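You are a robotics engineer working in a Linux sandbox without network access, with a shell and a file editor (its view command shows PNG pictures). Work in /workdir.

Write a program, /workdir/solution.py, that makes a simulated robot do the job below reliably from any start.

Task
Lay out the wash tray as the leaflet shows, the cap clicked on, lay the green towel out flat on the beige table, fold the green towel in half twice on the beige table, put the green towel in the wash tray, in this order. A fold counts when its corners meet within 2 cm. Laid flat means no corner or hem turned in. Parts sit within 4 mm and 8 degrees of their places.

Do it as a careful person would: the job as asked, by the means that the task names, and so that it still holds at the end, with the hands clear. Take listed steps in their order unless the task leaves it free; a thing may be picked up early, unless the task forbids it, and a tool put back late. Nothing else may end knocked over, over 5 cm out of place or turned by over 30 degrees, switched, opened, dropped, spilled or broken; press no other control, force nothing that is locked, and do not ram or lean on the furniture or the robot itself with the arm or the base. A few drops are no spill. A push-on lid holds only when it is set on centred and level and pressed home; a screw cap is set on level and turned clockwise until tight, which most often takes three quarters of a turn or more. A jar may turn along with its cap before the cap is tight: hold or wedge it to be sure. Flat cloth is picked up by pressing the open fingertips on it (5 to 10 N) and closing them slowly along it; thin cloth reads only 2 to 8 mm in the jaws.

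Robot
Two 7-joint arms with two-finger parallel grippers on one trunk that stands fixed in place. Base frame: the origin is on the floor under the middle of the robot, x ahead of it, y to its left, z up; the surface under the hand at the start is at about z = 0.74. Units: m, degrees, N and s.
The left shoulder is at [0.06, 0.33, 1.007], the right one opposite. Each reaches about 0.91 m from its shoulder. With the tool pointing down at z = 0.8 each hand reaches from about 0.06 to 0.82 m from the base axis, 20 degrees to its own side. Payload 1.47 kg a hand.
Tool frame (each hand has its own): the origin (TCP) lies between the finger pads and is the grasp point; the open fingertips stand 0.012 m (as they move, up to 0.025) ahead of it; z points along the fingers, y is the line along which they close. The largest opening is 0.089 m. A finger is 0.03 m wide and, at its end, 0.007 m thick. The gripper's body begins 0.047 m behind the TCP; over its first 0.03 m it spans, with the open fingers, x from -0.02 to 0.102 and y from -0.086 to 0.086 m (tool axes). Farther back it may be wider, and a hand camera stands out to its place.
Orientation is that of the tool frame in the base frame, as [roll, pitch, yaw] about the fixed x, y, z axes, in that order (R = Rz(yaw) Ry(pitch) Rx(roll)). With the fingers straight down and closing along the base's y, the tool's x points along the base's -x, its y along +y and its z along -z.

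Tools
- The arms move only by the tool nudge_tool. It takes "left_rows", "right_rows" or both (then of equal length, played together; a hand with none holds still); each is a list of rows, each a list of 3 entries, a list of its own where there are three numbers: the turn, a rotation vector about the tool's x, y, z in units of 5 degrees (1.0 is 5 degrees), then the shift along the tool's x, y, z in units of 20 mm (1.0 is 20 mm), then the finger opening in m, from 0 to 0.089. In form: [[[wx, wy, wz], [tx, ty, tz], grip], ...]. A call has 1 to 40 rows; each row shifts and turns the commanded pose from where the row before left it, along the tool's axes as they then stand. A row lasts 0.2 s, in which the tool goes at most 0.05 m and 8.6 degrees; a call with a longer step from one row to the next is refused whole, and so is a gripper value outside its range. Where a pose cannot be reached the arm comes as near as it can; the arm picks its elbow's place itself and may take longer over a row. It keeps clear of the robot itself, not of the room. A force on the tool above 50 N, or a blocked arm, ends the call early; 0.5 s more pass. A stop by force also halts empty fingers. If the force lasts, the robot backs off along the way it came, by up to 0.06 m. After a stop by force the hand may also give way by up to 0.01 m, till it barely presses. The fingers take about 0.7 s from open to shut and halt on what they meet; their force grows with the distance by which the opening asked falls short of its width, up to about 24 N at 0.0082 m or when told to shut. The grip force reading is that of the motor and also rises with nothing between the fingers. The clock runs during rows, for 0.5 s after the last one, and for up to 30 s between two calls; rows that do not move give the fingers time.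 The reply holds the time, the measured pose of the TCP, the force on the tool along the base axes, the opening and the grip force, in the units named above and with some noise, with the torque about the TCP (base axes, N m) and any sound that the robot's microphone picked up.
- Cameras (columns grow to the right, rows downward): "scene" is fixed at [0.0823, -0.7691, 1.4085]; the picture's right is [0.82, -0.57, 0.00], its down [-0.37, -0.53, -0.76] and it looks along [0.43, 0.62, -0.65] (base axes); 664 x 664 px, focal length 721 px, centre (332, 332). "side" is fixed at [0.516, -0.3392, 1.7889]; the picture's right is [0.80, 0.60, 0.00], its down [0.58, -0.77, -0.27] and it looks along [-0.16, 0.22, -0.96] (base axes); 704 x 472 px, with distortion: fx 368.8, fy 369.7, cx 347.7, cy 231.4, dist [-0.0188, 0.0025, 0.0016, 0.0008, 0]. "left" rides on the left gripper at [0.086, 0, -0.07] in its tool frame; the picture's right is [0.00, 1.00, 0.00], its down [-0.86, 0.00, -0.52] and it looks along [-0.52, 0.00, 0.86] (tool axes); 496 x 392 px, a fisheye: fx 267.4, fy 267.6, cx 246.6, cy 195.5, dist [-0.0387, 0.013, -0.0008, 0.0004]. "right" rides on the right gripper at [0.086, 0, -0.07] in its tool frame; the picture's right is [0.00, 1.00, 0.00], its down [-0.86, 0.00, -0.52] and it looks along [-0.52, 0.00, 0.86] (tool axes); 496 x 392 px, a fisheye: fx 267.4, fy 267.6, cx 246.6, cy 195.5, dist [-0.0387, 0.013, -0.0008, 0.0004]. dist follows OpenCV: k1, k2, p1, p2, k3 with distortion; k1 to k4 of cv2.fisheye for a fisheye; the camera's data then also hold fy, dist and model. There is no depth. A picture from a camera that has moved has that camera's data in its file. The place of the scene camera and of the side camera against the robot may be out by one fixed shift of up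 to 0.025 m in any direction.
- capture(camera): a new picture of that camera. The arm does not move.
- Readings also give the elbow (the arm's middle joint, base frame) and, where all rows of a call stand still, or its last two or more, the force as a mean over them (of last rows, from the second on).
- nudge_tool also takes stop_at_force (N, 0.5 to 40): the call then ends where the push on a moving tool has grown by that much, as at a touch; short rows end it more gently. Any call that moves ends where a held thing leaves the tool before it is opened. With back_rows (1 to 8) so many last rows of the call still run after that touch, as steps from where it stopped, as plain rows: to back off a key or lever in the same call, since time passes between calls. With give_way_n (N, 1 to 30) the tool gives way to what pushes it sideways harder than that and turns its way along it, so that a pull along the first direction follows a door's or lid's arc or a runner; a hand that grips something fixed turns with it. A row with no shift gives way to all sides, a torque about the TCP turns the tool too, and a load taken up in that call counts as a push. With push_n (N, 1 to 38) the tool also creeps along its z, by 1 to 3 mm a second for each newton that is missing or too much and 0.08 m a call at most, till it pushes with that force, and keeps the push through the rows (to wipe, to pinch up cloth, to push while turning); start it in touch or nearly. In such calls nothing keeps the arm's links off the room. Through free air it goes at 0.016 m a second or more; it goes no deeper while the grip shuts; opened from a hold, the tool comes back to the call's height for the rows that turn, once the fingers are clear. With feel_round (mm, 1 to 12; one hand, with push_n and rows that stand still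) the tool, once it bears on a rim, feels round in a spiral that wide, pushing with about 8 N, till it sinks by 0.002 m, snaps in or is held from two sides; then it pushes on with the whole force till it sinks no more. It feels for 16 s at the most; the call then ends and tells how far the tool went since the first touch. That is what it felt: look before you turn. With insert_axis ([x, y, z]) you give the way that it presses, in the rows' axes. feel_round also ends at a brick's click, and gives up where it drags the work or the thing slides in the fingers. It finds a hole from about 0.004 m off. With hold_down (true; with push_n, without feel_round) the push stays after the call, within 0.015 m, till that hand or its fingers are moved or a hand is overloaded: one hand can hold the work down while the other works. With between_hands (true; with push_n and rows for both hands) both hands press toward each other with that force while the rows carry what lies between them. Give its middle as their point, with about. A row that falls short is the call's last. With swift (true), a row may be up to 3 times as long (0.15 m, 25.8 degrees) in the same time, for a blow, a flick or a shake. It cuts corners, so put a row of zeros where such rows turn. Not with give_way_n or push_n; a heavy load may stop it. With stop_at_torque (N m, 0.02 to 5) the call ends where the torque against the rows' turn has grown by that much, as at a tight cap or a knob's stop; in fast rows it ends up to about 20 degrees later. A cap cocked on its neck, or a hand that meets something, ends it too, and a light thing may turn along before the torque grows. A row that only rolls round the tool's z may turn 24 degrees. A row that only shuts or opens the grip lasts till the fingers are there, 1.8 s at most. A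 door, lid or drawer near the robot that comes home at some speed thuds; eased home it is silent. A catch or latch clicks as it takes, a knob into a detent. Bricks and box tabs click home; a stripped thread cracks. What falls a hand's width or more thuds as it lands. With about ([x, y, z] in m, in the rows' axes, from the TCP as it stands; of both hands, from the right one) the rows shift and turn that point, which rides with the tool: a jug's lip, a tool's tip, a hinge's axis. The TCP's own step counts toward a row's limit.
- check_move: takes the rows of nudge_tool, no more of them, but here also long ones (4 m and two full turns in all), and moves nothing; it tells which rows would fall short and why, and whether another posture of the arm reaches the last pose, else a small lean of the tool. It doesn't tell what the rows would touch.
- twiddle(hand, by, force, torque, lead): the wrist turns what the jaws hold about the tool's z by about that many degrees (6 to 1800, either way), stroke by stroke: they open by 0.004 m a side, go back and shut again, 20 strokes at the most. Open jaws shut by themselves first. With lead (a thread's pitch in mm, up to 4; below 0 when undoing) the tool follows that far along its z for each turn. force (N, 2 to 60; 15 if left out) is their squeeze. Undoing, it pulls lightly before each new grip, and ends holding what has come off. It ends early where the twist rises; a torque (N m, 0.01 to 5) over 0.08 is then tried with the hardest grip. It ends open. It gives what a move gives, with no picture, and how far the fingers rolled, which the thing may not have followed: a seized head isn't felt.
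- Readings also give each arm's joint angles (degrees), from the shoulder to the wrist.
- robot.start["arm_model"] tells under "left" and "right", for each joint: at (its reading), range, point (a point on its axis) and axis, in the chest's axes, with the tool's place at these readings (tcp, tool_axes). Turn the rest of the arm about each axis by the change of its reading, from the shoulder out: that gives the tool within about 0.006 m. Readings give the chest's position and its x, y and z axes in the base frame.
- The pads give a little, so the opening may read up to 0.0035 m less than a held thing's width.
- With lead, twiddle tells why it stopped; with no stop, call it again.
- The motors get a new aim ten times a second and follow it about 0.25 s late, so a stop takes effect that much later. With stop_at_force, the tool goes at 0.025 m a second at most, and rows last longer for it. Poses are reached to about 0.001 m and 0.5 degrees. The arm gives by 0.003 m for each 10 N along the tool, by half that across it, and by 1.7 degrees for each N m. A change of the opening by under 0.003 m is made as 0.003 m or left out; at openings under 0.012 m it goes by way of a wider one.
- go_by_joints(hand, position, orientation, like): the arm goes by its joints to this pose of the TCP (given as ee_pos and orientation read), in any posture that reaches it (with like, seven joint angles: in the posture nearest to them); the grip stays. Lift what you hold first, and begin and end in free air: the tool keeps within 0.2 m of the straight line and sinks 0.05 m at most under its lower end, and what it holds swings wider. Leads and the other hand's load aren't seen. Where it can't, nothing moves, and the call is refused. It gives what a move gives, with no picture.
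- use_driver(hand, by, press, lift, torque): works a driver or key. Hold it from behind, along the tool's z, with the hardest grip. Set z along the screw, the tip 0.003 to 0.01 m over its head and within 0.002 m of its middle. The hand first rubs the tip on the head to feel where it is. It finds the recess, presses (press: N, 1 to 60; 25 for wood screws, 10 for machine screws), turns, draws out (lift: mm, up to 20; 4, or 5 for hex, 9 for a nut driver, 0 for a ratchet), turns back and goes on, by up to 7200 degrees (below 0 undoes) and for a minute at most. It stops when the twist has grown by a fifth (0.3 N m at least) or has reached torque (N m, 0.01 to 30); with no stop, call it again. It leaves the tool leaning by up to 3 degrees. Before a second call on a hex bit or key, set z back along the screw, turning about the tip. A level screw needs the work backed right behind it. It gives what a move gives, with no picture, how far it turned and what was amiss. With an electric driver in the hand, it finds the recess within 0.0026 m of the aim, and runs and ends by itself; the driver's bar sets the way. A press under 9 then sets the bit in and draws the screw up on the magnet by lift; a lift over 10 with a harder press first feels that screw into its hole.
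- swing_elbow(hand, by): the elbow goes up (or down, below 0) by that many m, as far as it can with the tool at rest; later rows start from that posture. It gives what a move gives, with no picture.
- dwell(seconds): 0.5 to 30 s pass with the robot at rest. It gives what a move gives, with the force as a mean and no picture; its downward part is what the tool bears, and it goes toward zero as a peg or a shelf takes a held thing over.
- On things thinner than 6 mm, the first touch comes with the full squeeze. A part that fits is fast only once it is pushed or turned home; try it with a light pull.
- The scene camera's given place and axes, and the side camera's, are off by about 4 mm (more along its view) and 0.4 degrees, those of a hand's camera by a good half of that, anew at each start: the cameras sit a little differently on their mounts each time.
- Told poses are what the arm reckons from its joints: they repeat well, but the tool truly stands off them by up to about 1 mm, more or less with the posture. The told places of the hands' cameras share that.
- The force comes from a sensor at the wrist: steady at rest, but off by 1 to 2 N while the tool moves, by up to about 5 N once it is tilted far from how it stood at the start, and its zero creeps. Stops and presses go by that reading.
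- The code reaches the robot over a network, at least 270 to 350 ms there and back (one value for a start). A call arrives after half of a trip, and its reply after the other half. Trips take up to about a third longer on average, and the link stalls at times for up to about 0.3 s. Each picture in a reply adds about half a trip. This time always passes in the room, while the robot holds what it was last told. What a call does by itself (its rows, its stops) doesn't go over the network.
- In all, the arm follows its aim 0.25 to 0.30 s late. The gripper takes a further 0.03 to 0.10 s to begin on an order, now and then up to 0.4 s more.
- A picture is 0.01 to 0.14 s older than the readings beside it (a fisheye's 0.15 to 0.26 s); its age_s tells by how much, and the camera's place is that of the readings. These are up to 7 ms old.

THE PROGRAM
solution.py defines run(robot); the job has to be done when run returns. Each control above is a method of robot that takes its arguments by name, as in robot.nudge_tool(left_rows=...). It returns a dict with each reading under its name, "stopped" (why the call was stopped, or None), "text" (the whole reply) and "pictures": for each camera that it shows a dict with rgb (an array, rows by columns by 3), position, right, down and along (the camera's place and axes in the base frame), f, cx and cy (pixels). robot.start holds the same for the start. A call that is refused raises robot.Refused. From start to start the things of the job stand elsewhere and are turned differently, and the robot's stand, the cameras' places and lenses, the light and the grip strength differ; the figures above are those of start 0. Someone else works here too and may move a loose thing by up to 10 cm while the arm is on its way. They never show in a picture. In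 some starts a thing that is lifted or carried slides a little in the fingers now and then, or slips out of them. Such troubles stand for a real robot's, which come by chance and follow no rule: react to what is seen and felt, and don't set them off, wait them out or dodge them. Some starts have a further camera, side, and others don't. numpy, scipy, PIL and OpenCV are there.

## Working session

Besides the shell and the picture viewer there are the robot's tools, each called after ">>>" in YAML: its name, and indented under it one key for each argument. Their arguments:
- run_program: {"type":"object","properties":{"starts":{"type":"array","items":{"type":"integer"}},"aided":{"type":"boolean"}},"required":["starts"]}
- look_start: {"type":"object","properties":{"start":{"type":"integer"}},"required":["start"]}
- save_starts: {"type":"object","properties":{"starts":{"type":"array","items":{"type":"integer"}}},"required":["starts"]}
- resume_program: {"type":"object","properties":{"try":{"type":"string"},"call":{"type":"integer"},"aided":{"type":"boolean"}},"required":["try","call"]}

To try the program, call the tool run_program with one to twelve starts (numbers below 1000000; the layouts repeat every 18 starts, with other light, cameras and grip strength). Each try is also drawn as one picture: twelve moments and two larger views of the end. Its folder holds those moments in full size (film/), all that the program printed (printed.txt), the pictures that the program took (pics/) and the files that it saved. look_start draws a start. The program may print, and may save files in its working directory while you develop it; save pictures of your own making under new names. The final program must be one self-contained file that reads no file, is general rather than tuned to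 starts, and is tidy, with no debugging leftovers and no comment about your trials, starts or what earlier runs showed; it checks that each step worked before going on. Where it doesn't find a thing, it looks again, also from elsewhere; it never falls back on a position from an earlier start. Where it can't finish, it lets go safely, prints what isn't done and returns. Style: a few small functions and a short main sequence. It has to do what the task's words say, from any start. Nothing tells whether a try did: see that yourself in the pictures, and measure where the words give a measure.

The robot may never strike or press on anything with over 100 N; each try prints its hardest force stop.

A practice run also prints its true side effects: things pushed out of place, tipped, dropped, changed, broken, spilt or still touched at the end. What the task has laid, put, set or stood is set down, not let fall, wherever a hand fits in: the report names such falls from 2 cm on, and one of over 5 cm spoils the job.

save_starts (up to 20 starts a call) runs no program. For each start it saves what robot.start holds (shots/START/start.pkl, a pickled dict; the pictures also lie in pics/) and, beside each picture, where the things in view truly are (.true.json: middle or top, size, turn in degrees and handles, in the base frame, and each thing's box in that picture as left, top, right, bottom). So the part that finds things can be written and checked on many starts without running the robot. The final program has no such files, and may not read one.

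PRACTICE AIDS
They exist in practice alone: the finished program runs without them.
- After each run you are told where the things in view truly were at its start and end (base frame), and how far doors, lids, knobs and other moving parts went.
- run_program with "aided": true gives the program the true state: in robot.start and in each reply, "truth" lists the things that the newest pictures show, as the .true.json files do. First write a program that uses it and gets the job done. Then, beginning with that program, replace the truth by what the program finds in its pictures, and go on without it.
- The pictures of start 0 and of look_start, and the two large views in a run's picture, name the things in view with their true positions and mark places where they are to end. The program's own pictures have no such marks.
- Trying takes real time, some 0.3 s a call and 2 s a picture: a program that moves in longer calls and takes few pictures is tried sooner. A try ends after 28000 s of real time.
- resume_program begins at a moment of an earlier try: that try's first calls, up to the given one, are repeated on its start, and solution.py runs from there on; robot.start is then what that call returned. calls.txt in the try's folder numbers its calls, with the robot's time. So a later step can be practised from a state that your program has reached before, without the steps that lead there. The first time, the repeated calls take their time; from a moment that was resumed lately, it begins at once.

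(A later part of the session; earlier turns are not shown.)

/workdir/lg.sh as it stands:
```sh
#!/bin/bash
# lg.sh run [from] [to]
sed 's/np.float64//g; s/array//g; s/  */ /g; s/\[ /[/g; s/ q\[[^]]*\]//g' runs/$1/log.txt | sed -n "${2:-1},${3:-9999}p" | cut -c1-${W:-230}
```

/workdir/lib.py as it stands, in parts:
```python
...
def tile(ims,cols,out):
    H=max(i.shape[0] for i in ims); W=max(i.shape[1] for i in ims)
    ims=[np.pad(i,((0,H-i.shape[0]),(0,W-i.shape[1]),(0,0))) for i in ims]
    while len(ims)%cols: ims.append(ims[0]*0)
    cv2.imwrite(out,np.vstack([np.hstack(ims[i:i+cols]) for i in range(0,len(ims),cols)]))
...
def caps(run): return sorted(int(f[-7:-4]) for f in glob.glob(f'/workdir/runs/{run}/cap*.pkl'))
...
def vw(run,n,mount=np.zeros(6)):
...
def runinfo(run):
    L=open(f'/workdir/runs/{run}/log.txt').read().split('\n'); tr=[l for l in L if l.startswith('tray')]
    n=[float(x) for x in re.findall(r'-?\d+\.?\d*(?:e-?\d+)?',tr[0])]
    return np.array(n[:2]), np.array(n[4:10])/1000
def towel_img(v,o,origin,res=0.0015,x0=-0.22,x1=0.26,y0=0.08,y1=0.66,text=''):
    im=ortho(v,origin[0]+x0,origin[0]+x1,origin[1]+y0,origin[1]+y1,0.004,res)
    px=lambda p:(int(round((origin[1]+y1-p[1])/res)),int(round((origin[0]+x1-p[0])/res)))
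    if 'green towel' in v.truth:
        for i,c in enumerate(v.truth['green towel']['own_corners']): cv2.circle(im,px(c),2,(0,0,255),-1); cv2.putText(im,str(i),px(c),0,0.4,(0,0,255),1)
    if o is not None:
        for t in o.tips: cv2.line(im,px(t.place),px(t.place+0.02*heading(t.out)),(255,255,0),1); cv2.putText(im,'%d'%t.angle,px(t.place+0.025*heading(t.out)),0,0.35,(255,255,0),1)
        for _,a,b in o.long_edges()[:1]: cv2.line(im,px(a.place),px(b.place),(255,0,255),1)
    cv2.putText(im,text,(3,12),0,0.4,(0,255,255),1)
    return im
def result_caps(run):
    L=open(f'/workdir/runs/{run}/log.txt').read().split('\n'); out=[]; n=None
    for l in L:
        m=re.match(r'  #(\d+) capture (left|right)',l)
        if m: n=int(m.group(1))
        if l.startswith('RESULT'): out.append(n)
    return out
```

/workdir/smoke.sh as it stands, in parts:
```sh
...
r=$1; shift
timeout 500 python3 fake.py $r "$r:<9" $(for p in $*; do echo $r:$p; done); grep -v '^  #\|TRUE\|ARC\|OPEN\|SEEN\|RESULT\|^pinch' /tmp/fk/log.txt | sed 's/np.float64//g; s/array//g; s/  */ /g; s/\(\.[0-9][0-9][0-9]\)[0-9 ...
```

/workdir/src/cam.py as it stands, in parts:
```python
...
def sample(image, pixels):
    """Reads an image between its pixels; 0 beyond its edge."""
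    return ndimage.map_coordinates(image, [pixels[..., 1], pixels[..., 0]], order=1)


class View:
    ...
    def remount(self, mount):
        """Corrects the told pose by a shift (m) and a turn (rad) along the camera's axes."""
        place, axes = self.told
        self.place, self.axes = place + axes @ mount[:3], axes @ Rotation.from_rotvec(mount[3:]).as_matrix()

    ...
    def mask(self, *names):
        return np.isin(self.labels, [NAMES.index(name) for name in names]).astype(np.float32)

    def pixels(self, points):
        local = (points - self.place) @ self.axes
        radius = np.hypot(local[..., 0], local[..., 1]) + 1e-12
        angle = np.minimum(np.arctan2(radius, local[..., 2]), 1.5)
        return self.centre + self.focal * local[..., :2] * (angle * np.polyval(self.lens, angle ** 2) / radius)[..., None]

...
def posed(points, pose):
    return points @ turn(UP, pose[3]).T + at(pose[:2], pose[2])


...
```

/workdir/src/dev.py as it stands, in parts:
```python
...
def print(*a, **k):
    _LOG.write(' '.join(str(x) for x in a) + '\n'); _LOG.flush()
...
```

View /workdir/v/m.png

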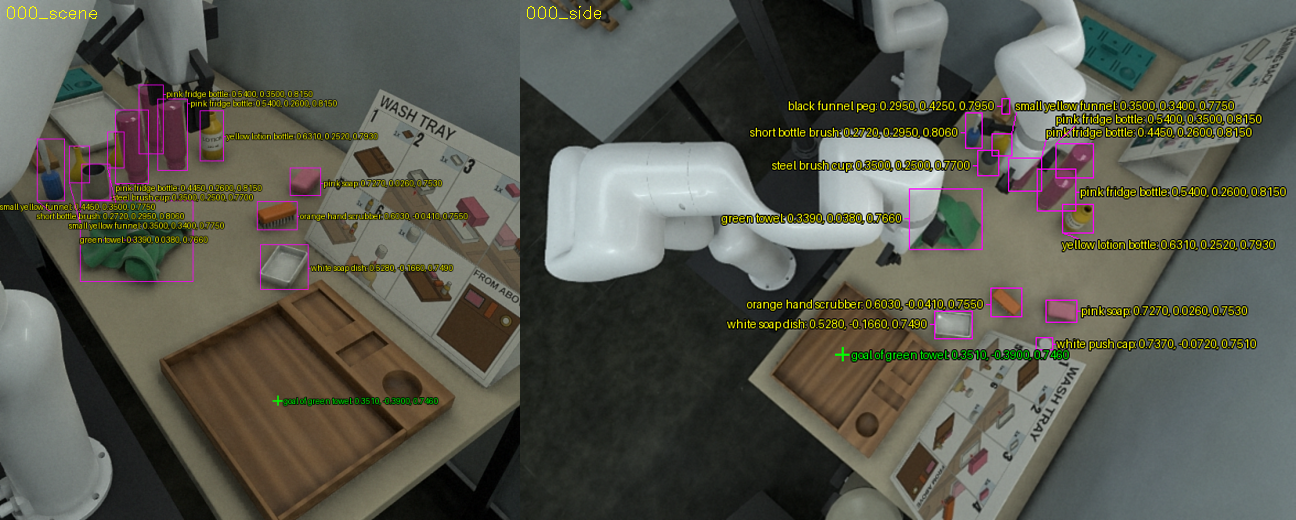

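```bash
cd /workdir; cat > t10.py <<'E'
exec(open('lib.py').read())
def card_points(ups, sides):
    return np.array([[-0.0965 + 0.145 * up, 0.21 * side, 0.265 * up] for up, side in zip(np.ravel(ups), np.ravel(sides))])
def border(grow):
    u=np.linspace(0.08,0.7,8); s=np.linspace(-0.9,0.9,14)
    return np.vstack([card_points(u, np.full(8, k*(1+grow/0.21))) for k in (-1,1)]+[card_points(np.full(14,-grow/0.3), s)])
def find_card(views, poses):
    inner, outer = (np.array([posed(border(g), p) for p in poses]) for g in (-0.009, 0.009))
    score=0
    for v in views:
        pi,po=v.pixels(inner),v.pixels(outer)
        score=score+(sample(v.mask('white','grey')*v.clear,pi)*sample(v.mask('table','wood')*v.clear,po)).sum(1)
    return poses[score.argmax()], score.max()
ims=[]
for run in sys.argv[1:]:
    V=[vw(run,n) for n in caps(run)[:6]]
    origin,_=runinfo(run)
    L=[t for v in V for t in v.truth.values() if t['name']=='wash tray leaflet']
    t0=time.time()
    poses=np.mgrid[0.28:0.43:0.01,0.0:0.13:0.01,0:1,-16:9:4].reshape(4,-1).T+[*origin,0,0]
    p,s=find_card(V,poses)
    poses=np.mgrid[0.26:0.46:0.01,0.85:1.15:0.01,0:1,-20:41:5].reshape(4,-1).T+[*origin,0,0]
    p2,s2=find_card(V,poses)
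    print(run,'%.1fs'%(time.time()-t0),p-[*origin,0,0],round(s), L and (np.r_[L[0]['centre'][:2],0,L[0]['yaw']+90]-p).round(3), '| 2nd',p2-[*origin,0,0],round(s2))
    for k in (1,2):
        im=np.ascontiguousarray(V[k].rgb[:,:,::-1]).copy()
        for q in (p,p2):
            for x in V[k].pixels(posed(card_points(*np.mgrid[0:1.01:0.125,-1:1.01:0.25]),q)): cv2.circle(im,tuple(int(a) for a in x),2,(0,0,255),-1)
        ims.append(im)
tile(ims[:8],4,'v/c.png')
E
python3 t10.py 009_start0 009_start1 009_start11 009_start3 009_start8 009_start9 017_start12 017_start17 017_start2 017_start4 008_start5 008_start6 008_start7
```

```text
009_start0 0.9s [0.31 0.06 0.   0.  ] 70 [ 0.001 -0.001  0.     1.   ] | 2nd [ 0.34  1.    0.   -5.  ] 22
009_start1 0.9s [ 0.36  0.08  0.   -8.  ] 61 [ 0.001 -0.005  0.     2.   ] | 2nd [ 0.34  1.03  0.   -5.  ] 18
009_start11 0.9s [  0.32   0.05   0.   -12.  ] 63 [0.003 0.002 0.    1.   ] | 2nd [0.34 1.07 0.   0.  ] 28
009_start3 0.9s [0.38 0.07 0.   0.  ] 66 [-0.001 -0.003  0.     1.   ] | 2nd [0.34 1.07 0.   0.  ] 23
009_start8 0.9s [0.36 0.06 0.   0.  ] 52 [-0.005  0.     0.     0.   ] | 2nd [0.34 1.08 0.   0.  ] 18
009_start9 0.9s [ 0.35  0.05  0.   -4.  ] 72 [-0.002 -0.     0.    -1.   ] | 2nd [0.34 1.07 0.   0.  ] 34
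017_start12 0.9s [ 0.31  0.06  0.   -4.  ] 58 [ 0.003 -0.004  0.     1.   ] | 2nd [0.34 0.99 0.   0.  ] 16
017_start17 0.9s [0.35 0.05 0.   0.  ] 68 [ 0.004 -0.004  0.     0.   ] | 2nd [0.34 1.02 0.   5.  ] 11
017_start2 0.9s [0.37 0.06 0.   0.  ] 73 [ 0.    -0.003  0.     0.   ] | 2nd [0.34 1.07 0.   0.  ] 36
017_start4 0.9s [0.35 0.05 0.   0.  ] 45 [] | 2nd [0.35 1.09 0.   0.  ] 29
008_start5 0.9s [ 0.37  0.06  0.   -4.  ] 66 [-0.001 -0.003  0.     0.   ] | 2nd [0.35 1.01 0.   0.  ] 13
008_start6 0.9s [0.35 0.1  0.   8.  ] 61 [ 0.001  0.005  0.    -1.   ] | 2nd [0.34 1.07 0.   0.  ] 20
008_start7 0.9s [ 0.33  0.05  0.   -4.  ] 64 [0.002 0.001 0.    1.   ] | 2nd [0.35 1.07 0.   0.  ] 13
```

View /workdir/v/c.png

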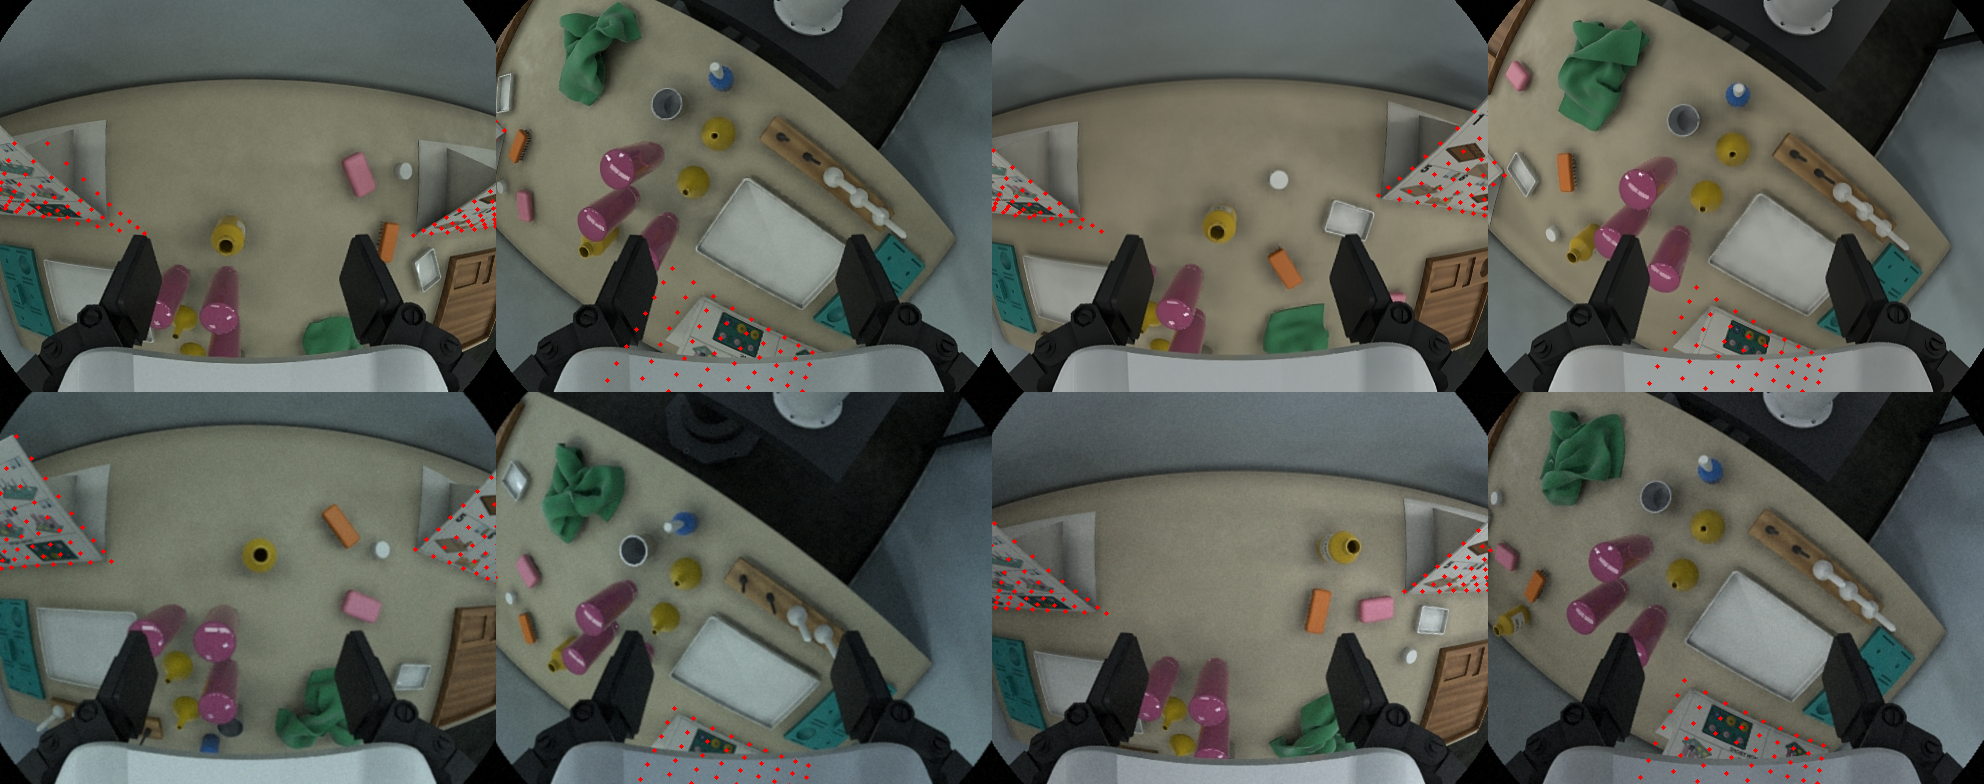

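```bash
cd /workdir; for s in 1 3 8 0; do echo == $s; n=$(grep -n 'snap' runs/009_start$s/log.txt | head -1 | cut -d: -f1); [ -z "$n" ] && n=$(grep -n "push_n': 28" runs/009_start$s/log.txt | head -1 | cut -d: -f1); W=260 ./lg.sh 009_start$s $((n-14)) $((n+16)); done
```

```text
== 1
 #243 457.7 (1.5) nudge r [0.5368, -0.1105, 0.7694] F[0.01, -0.32, 0.11] g36.7/0 
 #244 459.5 (2.6) nudge r [0.5368, -0.1105, 0.7694] F[0.0, -0.35, 0.16] g32.8/27 
 TRUE white push cap [0.536, -0.11, 0.752] 79.0 0
 #245 capture right real 651 took 1.8
inhand [0.5368 -0.1105 -0.0001 -13.7007] [0. 0. 0.0018 0. ] 0.49
 #246 463.9 (7.9) nudge r [0.5053, -0.4299, 0.8988] F[0.0, -0.1, 0.1] g32.8/27 
 TRUE white push cap [0.505, -0.428, 0.881] 1.0 0
 #247 capture right real 662 took 2.4
 TRUE white push cap [0.505, -0.429, 0.881] 1.0 0
inhand [0.5053 -0.4299 0.1293 -91.3 ] [0. 0. 0.0032 0. ] 0.33
 #248 465.6 (3.2) nudge r [0.505, -0.4299, 0.8917] F[-0.2, -0.4, 0.1] g32.8/27 
 TRUE white push cap [0.505, -0.429, 0.874] 2.0 1
 #249 468.4 (5.9) nudge {'stop_at_force': 4} r [0.5058, -0.4303, 0.8712] F[-0.4, -0.6, 1.0] g32.8/27 STOP
 TRUE white push cap [0.506, -0.429, 0.854] 2.0 1
 #250 471.2 (7.2) nudge {'push_n': 28} r [0.5073, -0.4308, 0.8594] F[-6.22, -0.8, 20.12] g32.8/26 heard: snap
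 TRUE yellow lotion bottle [0.507, -0.43, 0.801] -90.0 1
 TRUE white push cap [0.508, -0.43, 0.852] 3.0 1
 TRUE wash tray [0.399, -0.342, 0.754] -89.0 0
down [0.002 -0.0008 -0.0041] 0.0
 #251 473.7 (4.4) nudge r [0.5066, -0.4306, 0.8597] F[-0.19, -0.45, 0.28] g44.9/0 
 TRUE yellow lotion bottle [0.506, -0.43, 0.801] -90.0 0
 TRUE white push cap [0.506, -0.43, 0.853] 3.0 0
 #252 475.1 (1.8) nudge r [0.5044, -0.4298, 0.896] F[-0.1, -0.3, 0.0] g44.9/0 
 #253 476.6 (1.9) nudge r [0.5056, -0.4298, 1.0099] F[0.2, -0.5, 0.0] g44.9/0 
 #254 478.2 (3.0) go_by r [0.4649, -0.3723, 1.0104] F[-0.4, -0.9, 0.6] g44.9/0 
 #255 479.6 (1.9) nudge r [0.4648, -0.3728, 0.8994] F[-0.1, -0.3, 0.2] g88.7/0 
 #256 capture right real 693 took 2.0
 #257 481.5 (2.1) nudge r [0.4642, -0.3726, 1.0098] F[-0.3, -0.6, -0.3] g88.7/0 
 #258 487.1 (7.9) go_by r [0.4653, -0.4872, 1.0104] F[0.0, -0.5, 0.0] g88.7/0 
 #259 488.5 (1.7) nudge r [0.4652, -0.4877, 0.8997] F[0.0, -0.7, 0.1] g88.7/0 
 #260 capture right real 707 took 2.3
== 3
 #178 358.6 (2.9) nudge r [0.5471, -0.1364, 0.7699] F[-0.37, -0.15, 0.09] g32.9/27 
 TRUE white push cap [0.547, -0.138, 0.752] -34.0 0
 #179 capture right real 510 took 1.8
inhand [0.5471 -0.1364 0.0004 82.5993] [0. 0. -0. 0.] 0.87
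 #180 363.1 (8.1) nudge r [0.502, -0.4816, 0.8979] F[-0.5, -0.3, -0.3] g32.9/28 
 TRUE white push cap [0.503, -0.481, 0.879] 61.0 1
 #181 capture right real 520 took 2.0
 TRUE white push cap [0.504, -0.481, 0.879] 61.0 1
inhand [0.502 -0.4816 0.1284 177.4995] [0. 0. -0.0018 0. ] 0.71
 #182 364.9 (2.2) nudge r [0.5028, -0.48, 0.8937] F[-0.5, 0.0, -0.2] g32.9/26 
 TRUE white push cap [0.504, -0.48, 0.875] 62.0 0
 #183 367.6 (5.4) nudge {'stop_at_force': 4} r [0.5027, -0.4811, 0.8723] F[-0.5, -0.1, 0.9] g32.9/27 STOP
 TRUE yellow lotion bottle [0.503, -0.48, 0.801] -94.0 0
 TRUE white push cap [0.504, -0.481, 0.854] 62.0 1
 #184 370.5 (7.4) nudge {'push_n': 28} r [0.506, -0.4812, 0.8584] F[-4.88, 2.14, 19.2] g32.5/25 heard: snap
 TRUE yellow lotion bottle [0.504, -0.481, 0.801] -92.0 1
 TRUE white push cap [0.505, -0.481, 0.853] 66.0 1
down [0.0032 -0.0003 -0.0051] 0.0017850991815590983
 #185 373.0 (6.2) nudge r [0.5062, -0.4811, 0.8588] F[-0.5, 0.03, 0.1] g44.4/0 
 TRUE orange hand scrubber [0.504, -0.399, 0.773] 90.0 0
 TRUE yellow lotion bottle [0.502, -0.48, 0.801] -92.0 0
 TRUE white push cap [0.502, -0.48, 0.853] 66.0 0
 #186 374.5 (2.2) nudge r [0.5024, -0.4808, 0.8919] F[-0.4, 0.0, -0.2] g44.4/0 
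 #187 376.0 (1.9) nudge r [0.5025, -0.4814, 1.01] F[-0.3, -0.2, -0.2] g44.4/0 
 #188 379.4 (3.5) go_by r [0.462, -0.4235, 1.0104] F[-0.4, -0.1, 0.0] g44.4/0 
 #189 380.9 (1.5) nudge r [0.463, -0.4233, 0.8999] F[-0.1, 0.1, 0.7] g88.9/0 
 #190 capture right real 552 took 1.5
 #191 383.0 (1.8) nudge r [0.4623, -0.423, 1.0096] F[-0.4, 0.0, -0.3] g88.9/0 
 #192 388.6 (5.7) go_by r [0.4624, -0.5385, 1.01] F[-0.3, 0.1, 0.1] g88.9/0 
 #193 390.1 (1.6) nudge r [0.4631, -0.5382, 0.9003] F[-0.1, 0.2, 0.4] g88.9/0 
 #194 capture right real 564 took 2.9
== 8
 #208 440.0 (3.2) nudge r [0.5836, -0.1106, 0.7705] F[-0.13, -0.01, 0.3] g36.8/0 
 #209 441.9 (3.2) nudge r [0.5836, -0.1106, 0.7705] F[-0.09, 0.01, 0.35] g32.8/27 
 TRUE white push cap [0.585, -0.111, 0.752] 64.0 0
 #210 capture right real 604 took 2.3
inhand [0.5836 -0.1106 0.001 154.5993] [0. 0. -0.0018 0. ] 0.67
 #211 446.4 (9.1) nudge r [0.5526, -0.4282, 0.8999] F[-0.2, 0.0, 0.3] g32.0/25 
 TRUE white push cap [0.554, -0.428, 0.881] 70.0 0
 #212 capture right real 615 took 2.5
inhand [0.5526 -0.4282 0.1304 176.2 ] [0. 0. -0.0016 0. ] 0.69
 #213 448.3 (2.8) nudge r [0.5523, -0.4305, 0.892] F[-0.3, -0.1, 0.2] g32.0/26 
 TRUE white push cap [0.554, -0.43, 0.873] 70.0 0
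 #214 451.0 (6.7) nudge {'stop_at_force': 4} r [0.5525, -0.4296, 0.8728] F[-0.6, 0.0, 1.2] g32.0/26 STOP
 TRUE yellow lotion bottle [0.553, -0.429, 0.801] -95.0 1
 TRUE white push cap [0.554, -0.429, 0.854] 70.0 0
 #215 453.9 (8.0) nudge {'push_n': 28} r [0.5571, -0.4303, 0.867] F[-5.16, 0.49, 21.92] g32.0/25 heard: snap
 TRUE yellow lotion bottle [0.555, -0.43, 0.802] -94.0 4
 TRUE white push cap [0.558, -0.43, 0.853] 71.0 4
 #216 471.0 (47.0) nudge {'push_n': 28, 'feel_round': 4} r [0.5571, -0.4336, 0.8656] F[-1.26, 0.35, 8.53] g32.0/25 the right tool went since the first touch: [-0.0002, -0.0035, -0.0013]
 TRUE white soap dish [0.555, -0.257, 0.769] -89.0 0
 TRUE pink soap [0.555, -0.257, 0.777] 92.0 0
 TRUE orange hand scrubber [0.557, -0.351, 0.773] 91.0 0
 TRUE yellow lotion bottle [0.557, -0.433, 0.801] -93.0 0
 TRUE white push cap [0.557, -0.433, 0.852] 71.0 0
 TRUE wash tray [0.451, -0.344, 0.754] -89.0 0
down [0.0052 -0.004 0.0021] 0.0
 #217 473.1 (5.0) nudge r [0.557, -0.4336, 0.8657] F[-0.06, -0.03, 0.24] g45.2/0 
 TRUE white push cap [0.557, -0.433, 0.853] 71.0 0
 #218 474.7 (2.1) nudge r [0.5547, -0.4336, 0.9095] F[-0.2, -0.3, -0.1] g45.2/0 
 #219 476.1 (2.0) nudge r [0.5539, -0.4338, 1.0101] F[-0.4, -0.1, -0.3] g45.2/0 
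 #220 479.6 (4.6) go_by r [0.5117, -0.3726, 1.01] F[0.1, -0.1, 0.2] g45.2/0 
 #221 481.0 (2.0) nudge r [0.5119, -0.3723, 0.9007] F[-0.2, 0.0, 0.6] g88.8/0 
== 0sed: invalid option -- '1'
Usage: sed [OPTION]... {script-only-if-no-other-script} [input-file]...

  -n, --quiet, --silent
                 suppress automatic printing of pattern space
      --debug
                 annotate program execution
  -e script, --expression=script
                 add the script to the commands to be executed
  -f script-file, --file=script-file
                 add the contents of script-file to the commands to be executed
  --follow-symlinks
                 follow symlinks when processing in place
  -i[SUFFIX], --in-place[=SUFFIX]
                 edit files in place (makes backup if SUFFIX supplied)
  -l N, --line-length=N
                 specify the desired line-wrap length for the 'l' command
  --posix
                 disable all GNU extensions.
  -E, -r, --regexp-extended
                 use extended regular expressions in the script
                 (for portability use POSIX -E).
  -s, --separate
                 consider files as separate rather than as a single,
                 continuous long stream.
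      --sandbox
                 operate in sandbox mode (disable e/r/w commands).
  -u, --unbuffered
                 load minimal amounts of data from the input files and flush
                 the output buffers more often
  -z, --null-data
                 separate lines by NUL characters
      --help     display this help and exit
      --version  output version information and exit

If no -e, --expression, -f, or --file option is given, then the first
non-option argument is taken as the sed script to interpret.  All
remaining arguments are names of input files; if no input files are
specified, then the standard input is read.

GNU sed home page: <https://www.gnu.org/software/sed/>.
General help using GNU software: <https://www.gnu.org/gethelp/>.
```

```bash
cd /workdir; for s in 2 4 12; do echo == $s; grep -v '^  #\|TRUE' runs/017_start$s/log.txt | sed 's/np.float64//g; s/array//g; s/  */ /g; s/, /,/g' | awk '/^fold/{f=1} f' | grep -v 'ARC' | cut -c1-200; done
```

```text
== 2
fold {'right': (0,(-88.66282283055956)),'left': ((23.332645849822434),(91.33717716944044))}
pinch right 0.046 0.0064 12.5 0.02859999999999996
pinch left 0.046 0.0049 22.0 0.028000000000000025
 PINCHED [[-92,575,3],[133,574,2],[136,183,7],[-98,180,3]] top 25 {'l': [134,553,28],'r': [135,203,29]}
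 OPEN [[-101,572,3],[-99,565,23],[-102,180,13],[-107,181,3]] top 23 {'l': [-76,547,37],'r': [-80,198,38]}
 OPEN [[-101,572,3],[-99,565,22],[-101,180,10],[-107,181,3]] top 22 {'l': [-91,547,38],'r': [-96,198,38]}
 OPEN [[-101,572,3],[-101,565,18],[-101,180,10],[-107,181,3]] top 19 {'l': [-91,547,88],'r': [-96,198,88]}
RESULT fold1 real 887 [[-101,572],[-101,565],[-101,180],[-107,181]] z [3,18,10,3] d01,12,23,30,02,13 [16,385,9,391,392,384] 19 0.51
 SEEN area 0.54 crease 0.14 [([-108,174],87,6),([31,178],85,7),([32,579],83,7),([-107,576],86,4)]
fold {'left': ((63.19479179345491),(-180.16724521944678))}
pinch left 0.052000000000000005 0.0116 21.8 0.02980000000000005
 PINCHED [[-100,571,3],[-101,564,19],[-89,200,38],[-90,193,18]] top 38 {'l': [-45,216,30]}
 OPEN [[-101,587,3],[-103,580,11],[-98,590,30],[-102,581,28]] top 43 {'l': [-44,561,50]}
 OPEN [[-101,587,3],[-103,580,11],[-98,591,29],[-102,582,26]] top 43 {'l': [-44,577,51]}
 OPEN [[-101,587,3],[-103,581,9],[-98,596,18],[-102,582,24]] top 42 {'l': [-43,576,101]}
RESULT fold2 real 1006 [[-101,587],[-103,581],[-98,596],[-102,582]] z [3,9,18,24] d01,12,23,30,02,13 [8,18,15,21,17,15] 42 0.27
 SEEN area 0.29 crease 0.24 [([-113,391],88,6),([31,398],98,3),([37,599],94,6),([-108,607],92,6)]
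stow (0,(-181.39046238867277))
pinch right 0.064 0.0145 17.7 0.03539999999999999
 PINCHED [[-99,589,3],[-102,583,9],[-97,597,18],[-101,583,24]] top 45 {'r': [-38,446,35]}
 HANGS [[-115,227,4],[-120,203,9],[-118,213,14],[-122,200,20]] top 107 {'r': [-52,80,97]}
 LANDED [[-114,136,21],[-119,109,16],[-116,118,23],[-121,101,30]] top 54 {'r': [-48,-30,43]}
RESULT stowed real 1128 [[-113,136],[-118,108],[-115,116],[-121,100]] z [19,15,23,30] d01,12,23,30,02,13 [28,11,18,38,20,17] 49 0.25
== 4
fold {'right': (0,(-87.82628253110107)),'left': (30.0,(92.17371746889893))}
pinch right 0.046 0.0068 17.4 0.03059999999999996
pinch left 0.046 0.0065 11.7 0.02839999999999998
 PINCHED [[82,193,11],[-151,185,3],[-157,582,3],[119,584,3]] top 23 {'l': [78,551,28],'r': [81,216,32]}
 OPEN [[82,193,11],[-151,185,3],[-157,582,3],[119,584,3]] top 23 {'l': [-133,545,38],'r': [-130,206,37]}
 OPEN [[82,193,11],[-151,185,3],[-157,582,3],[119,584,3]] top 23 {'l': [-148,544,38],'r': [-147,206,38]}
 OPEN [[82,193,11],[-151,185,3],[-157,582,3],[119,584,3]] top 23 {'l': [-149,544,88],'r': [-146,206,89]}
RESULT fold1 real 970 [[-155,185],[-164,190],[-154,583],[-158,575]] z [12,3,3,21] d01,12,23,30,02,13 [13,393,20,390,398,385] 25 0.53
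 SEEN area 0.54 crease 0.11 [([-157,182],87,7),([-24,180],88,5),([-27,594],78,8),([-164,585],90,2)]
fold {'left': ((29.97244666890378),(-179.28256973724896))}
pinch left 0.052000000000000005 0.0065 20.1 0.031299999999999994
 PINCHED [[-143,194,17],[-141,191,4],[-155,577,3],[-158,569,21]] top 30 {'l': [-97,220,31]}
 OPEN [[-143,194,17],[-141,191,4],[-155,577,3],[-158,569,21]] top 30 {'l': [-101,574,50]}
 OPEN [[-143,194,17],[-141,191,4],[-155,577,3],[-158,569,21]] top 30 {'l': [-102,589,51]}
 OPEN [[-143,194,17],[-141,191,4],[-155,577,3],[-158,569,21]] top 30 {'l': [-102,589,101]}
RESULT fold2 real 1087 [[-160,601],[-161,576],[-157,592],[-163,587]] z [23,28,3,9] d01,12,23,30,02,13 [25,29,9,20,22,22] 45 0.26
 SEEN area 0.30 crease 0.22 [([-169,393],85,6),([-20,410],96,2),([-27,606],98,7),([-167,615],94,2)]
stow (0,(-179.16800287817637))
pinch right 0.064 0.0136 19.0 0.03590000000000004
 PINCHED [[-160,601,23],[-161,576,28],[-157,592,3],[-163,587,9]] top 45 {'r': [-93,452,36]}
 HANGS [[-127,211,14],[-129,191,31],[-122,209,3],[-128,197,8]] top 115 {'r': [-52,80,98]}
 LANDED [[-124,119,26],[-128,96,29],[-120,127,9],[-125,108,15]] top 60 {'r': [-48,-29,45]}
RESULT stowed real 1205 [[-124,116],[-128,93],[-120,124],[-125,106]] z [26,29,9,15] d01,12,23,30,02,13 [23,37,19,14,19,19] 50 0.26
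== 12
fold {'right': (0,(-87.65838802200211)),'left': (15.0,(92.34161197799789))}
pinch right 0.046 0.0044 28.6 0.028000000000000025
pinch left 0.046 0.0065 3.8 0.03149999999999997
 PINCHED [[-161,573,3],[81,574,2],[86,191,4],[-140,182,3]] top 19 {'l': [71,552,31],'r': [86,209,28]}
 OPEN [[-159,574,3],[-116,570,12],[-141,181,27],[-144,183,3]] top 27 {'l': [-145,544,38],'r': [-121,199,37]}
 OPEN [[-188,568,4],[-149,568,10],[-141,181,22],[-142,183,3]] top 26 {'l': [-162,542,38],'r': [-135,200,38]}
 OPEN [[-187,568,3],[-189,567,16],[-144,180,16],[-142,183,3]] top 20 {'l': [-161,543,88],'r': [-137,200,88]}
RESULT fold1 real 1000 [[-187,568],[-189,567],[-144,180],[-142,183]] z [3,16,16,3] d01,12,23,30,02,13 [13,389,13,387,390,387] 20 0.51
 SEEN area 0.55 crease 0.20 [([-149,173],90,3),([-7,179],86,5),([-53,594],87,5),([-199,572],82,2)]
fold {'left': ((60.766790581069486),(-173.16560657532358))}
pinch left 0.052000000000000005 0.0109 25.6 0.033299999999999996
 PINCHED [[-185,566,3],[-188,565,16],[-138,196,35],[-132,189,3]] top 35 {'l': [-89,216,33]}
 OPEN [[-185,570,3],[-189,569,9],[-192,585,23],[-190,574,32]] top 42 {'l': [-131,565,51]}
 OPEN [[-185,569,3],[-189,569,9],[-193,585,23],[-190,574,32]] top 41 {'l': [-133,581,51]}
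 OPEN [[-185,570,3],[-189,569,9],[-193,586,12],[-190,575,29]] top 38 {'l': [-132,582,101]}
RESULT fold2 real 1144 [[-185,570],[-189,569],[-193,586],[-190,575]] z [3,9,12,29] d01,12,23,30,02,13 [7,17,20,26,20,20] 38 0.27
 SEEN area 0.30 crease 0.24 [([-176,383],87,5),([-28,404],93,3),([-66,622],94,3),([-201,576],96,8)]
stow (0,(-171.2118249188617))
pinch right 0.07200000000000001 0.0172 20.0 0.03490000000000004
 PINCHED [[-185,571,3],[-188,571,9],[-193,588,12],[-190,577,28]] top 50 {'r': [-109,451,35]}
 HANGS [[-114,166,9],[-117,169,15],[-119,183,6],[-118,186,26]] top 145 {'r': [-51,80,127]}
 LANDED [[-112,96,9],[-114,97,15],[-115,118,19],[-112,106,34]] top 61 {'r': [-48,-29,44]}
RESULT stowed real 1244 [[-112,93],[-114,95],[-115,116],[-112,105]] z [9,15,19,34] d01,12,23,30,02,13 [6,21,18,27,25,21] 45 0.27
```

```bash
cd /workdir; cat > t11.py <<'E'
exec(open('lib.py').read())
ims=[]
for run in ('017_start2','017_start4','017_start12'):
    origin,mount=runinfo(run); ns=result_caps(run)[-2:]
    for n in ns:
        v=vw(run,n); v.remount(mount); C=np.array(v.truth['green towel']['own_corners'])
        p=v.pixels(C); c=p.mean(0).astype(int); R=55; S=4
        im=np.pad(v.rgb[:,:,::-1],((R,R),(R,R),(0,0)))[c[1]:c[1]+2*R,c[0]:c[0]+2*R]
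        im=cv2.resize(np.clip(im*1.5,0,255).astype(np.uint8),None,fx=S,fy=S,interpolation=cv2.INTER_CUBIC)
        for i,q in enumerate(p): cv2.circle(im,tuple(((q-c+R+0.5)*S).astype(int).tolist()),2,(0,0,255),-1)
        cv2.putText(im,'%s #%d'%(run,n),(3,12),0,0.4,(0,255,255),1); ims.append(im)
tile(ims[::2]+ims[1::2],3,'v/c.png')
E
python3 t11.py
```

```text
(no output)
```

View /workdir/v/c.png

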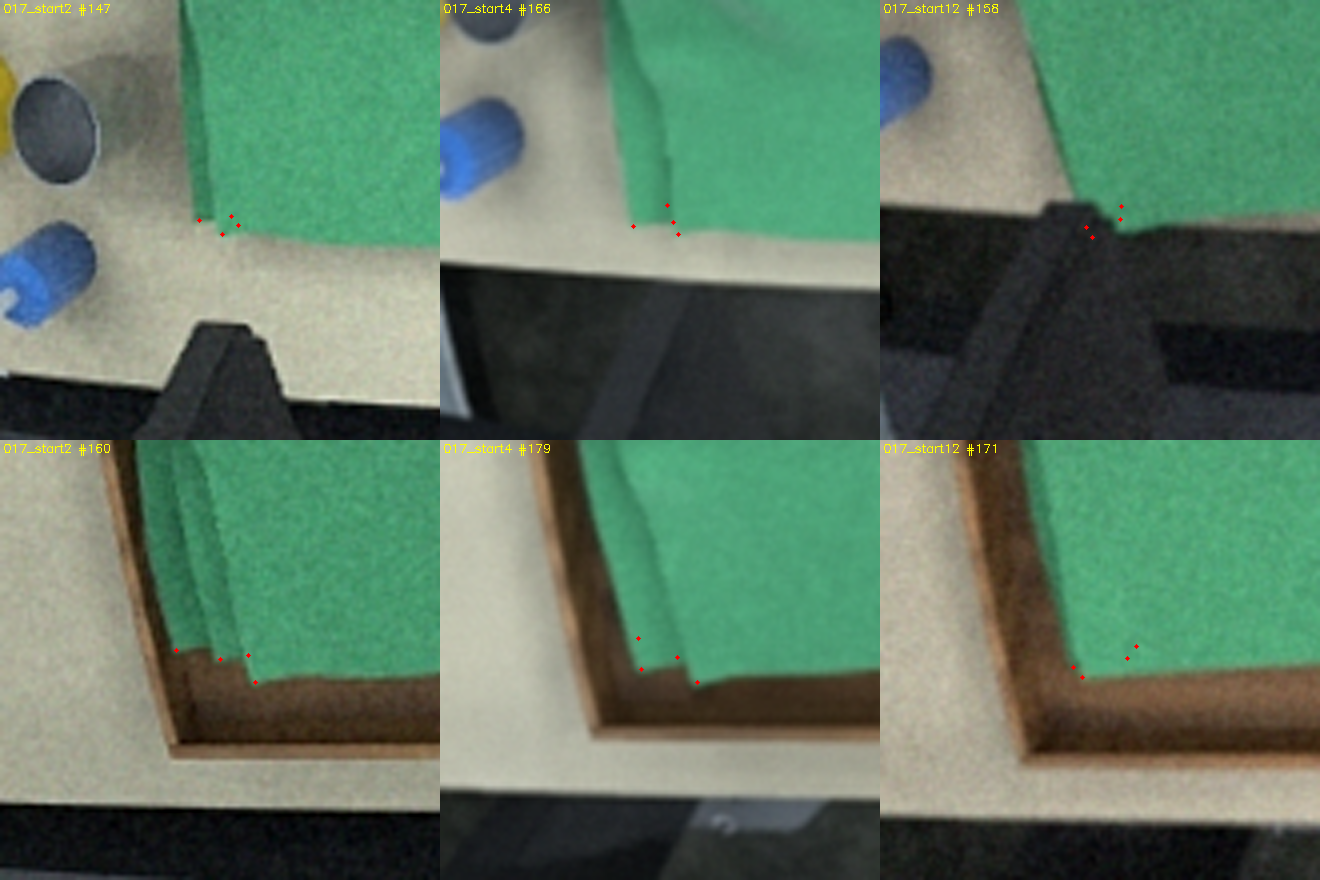

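```bash
cd /workdir; python3 - <<'E'
import re,glob
for f in sorted(glob.glob('runs/01[67]_*/log.txt')):
    L=open(f).read().split('\n')
    for i,l in enumerate(L):
        if l.startswith('pinch'):
            p=l.split(); h=p[1][0]
            if float(p[3])>0.0015 and float(p[4])<13:
                seq=[]
                for k in list(range(i-3,i+25)):
                    m=re.search(r' %s \[.*? g([\d.]+)/(\d+)'%h,L[k]) if k<len(L) else None
                    if m: seq.append(m.group(1)+'/'+m.group(2))
                print(f[5:17],p[1],p[2][:5],seq[:8])
E
```

```text
017_start0/l left 0.04 ['7.3/12', '5.9/10', '5.9/9', '5.9/9', '39.2/0', '39.2/0', '39.5/0']
017_start0/l left 0.052 ['7.3/7', '6.4/6', '6.4/6', '6.4/5']
017_start0/l right 0.04 ['3.1/5', '2.8/4', '0.8/0', '0.8/0', '40.0/0', '40.0/0']
017_start0/l right 0.052 ['7.3/13', '6.4/11', '6.7/11', '6.7/11', '6.4/11', '51.5/0', '51.5/0', '52.1/0']
017_start12/ right 0.04 ['6.5/12', '6.0/11', '6.0/11', '6.0/11', '6.0/11', '6.0/11']
017_start12/ left 0.046 ['7.5/9', '6.5/6', '6.5/5', '6.5/5', '6.5/6', '6.5/6', '46.0/0', '46.0/0']
017_start12/ left 0.046 ['6.5/4', '6.5/4', '6.5/4', '6.5/4', '6.5/4', '51.5/0', '22.4/0', '22.4/0']
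017_start2/l right 0.04 ['4.1/4', '4.1/4', '3.5/3', '3.5/3', '4.9/6', '39.7/0', '39.7/0']
017_start2/l right 0.046 ['6.4/12', '4.9/22', '4.9/22', '4.9/22', '4.9/22']
017_start3/l right 0.052 ['7.7/12', '7.7/12', '7.7/11', '7.3/12', '7.3/11', '7.7/12']
017_start3/l left 0.046 ['6.3/9', '4.6/28', '4.6/28', '4.6/28', '4.6/28', '4.6/28', '45.8/0', '45.5/0']
017_start3/l left 0.052 ['6.6/11', '6.3/9', '6.3/9', '6.3/9', '6.3/9', '51.4/0', '19.9/0', '19.9/0']
017_start4/l left 0.046 ['45.9/0', '8.8/1', '6.5/12', '6.1/11', '6.1/11', '6.1/11', '6.1/10', '52.0/0']
```

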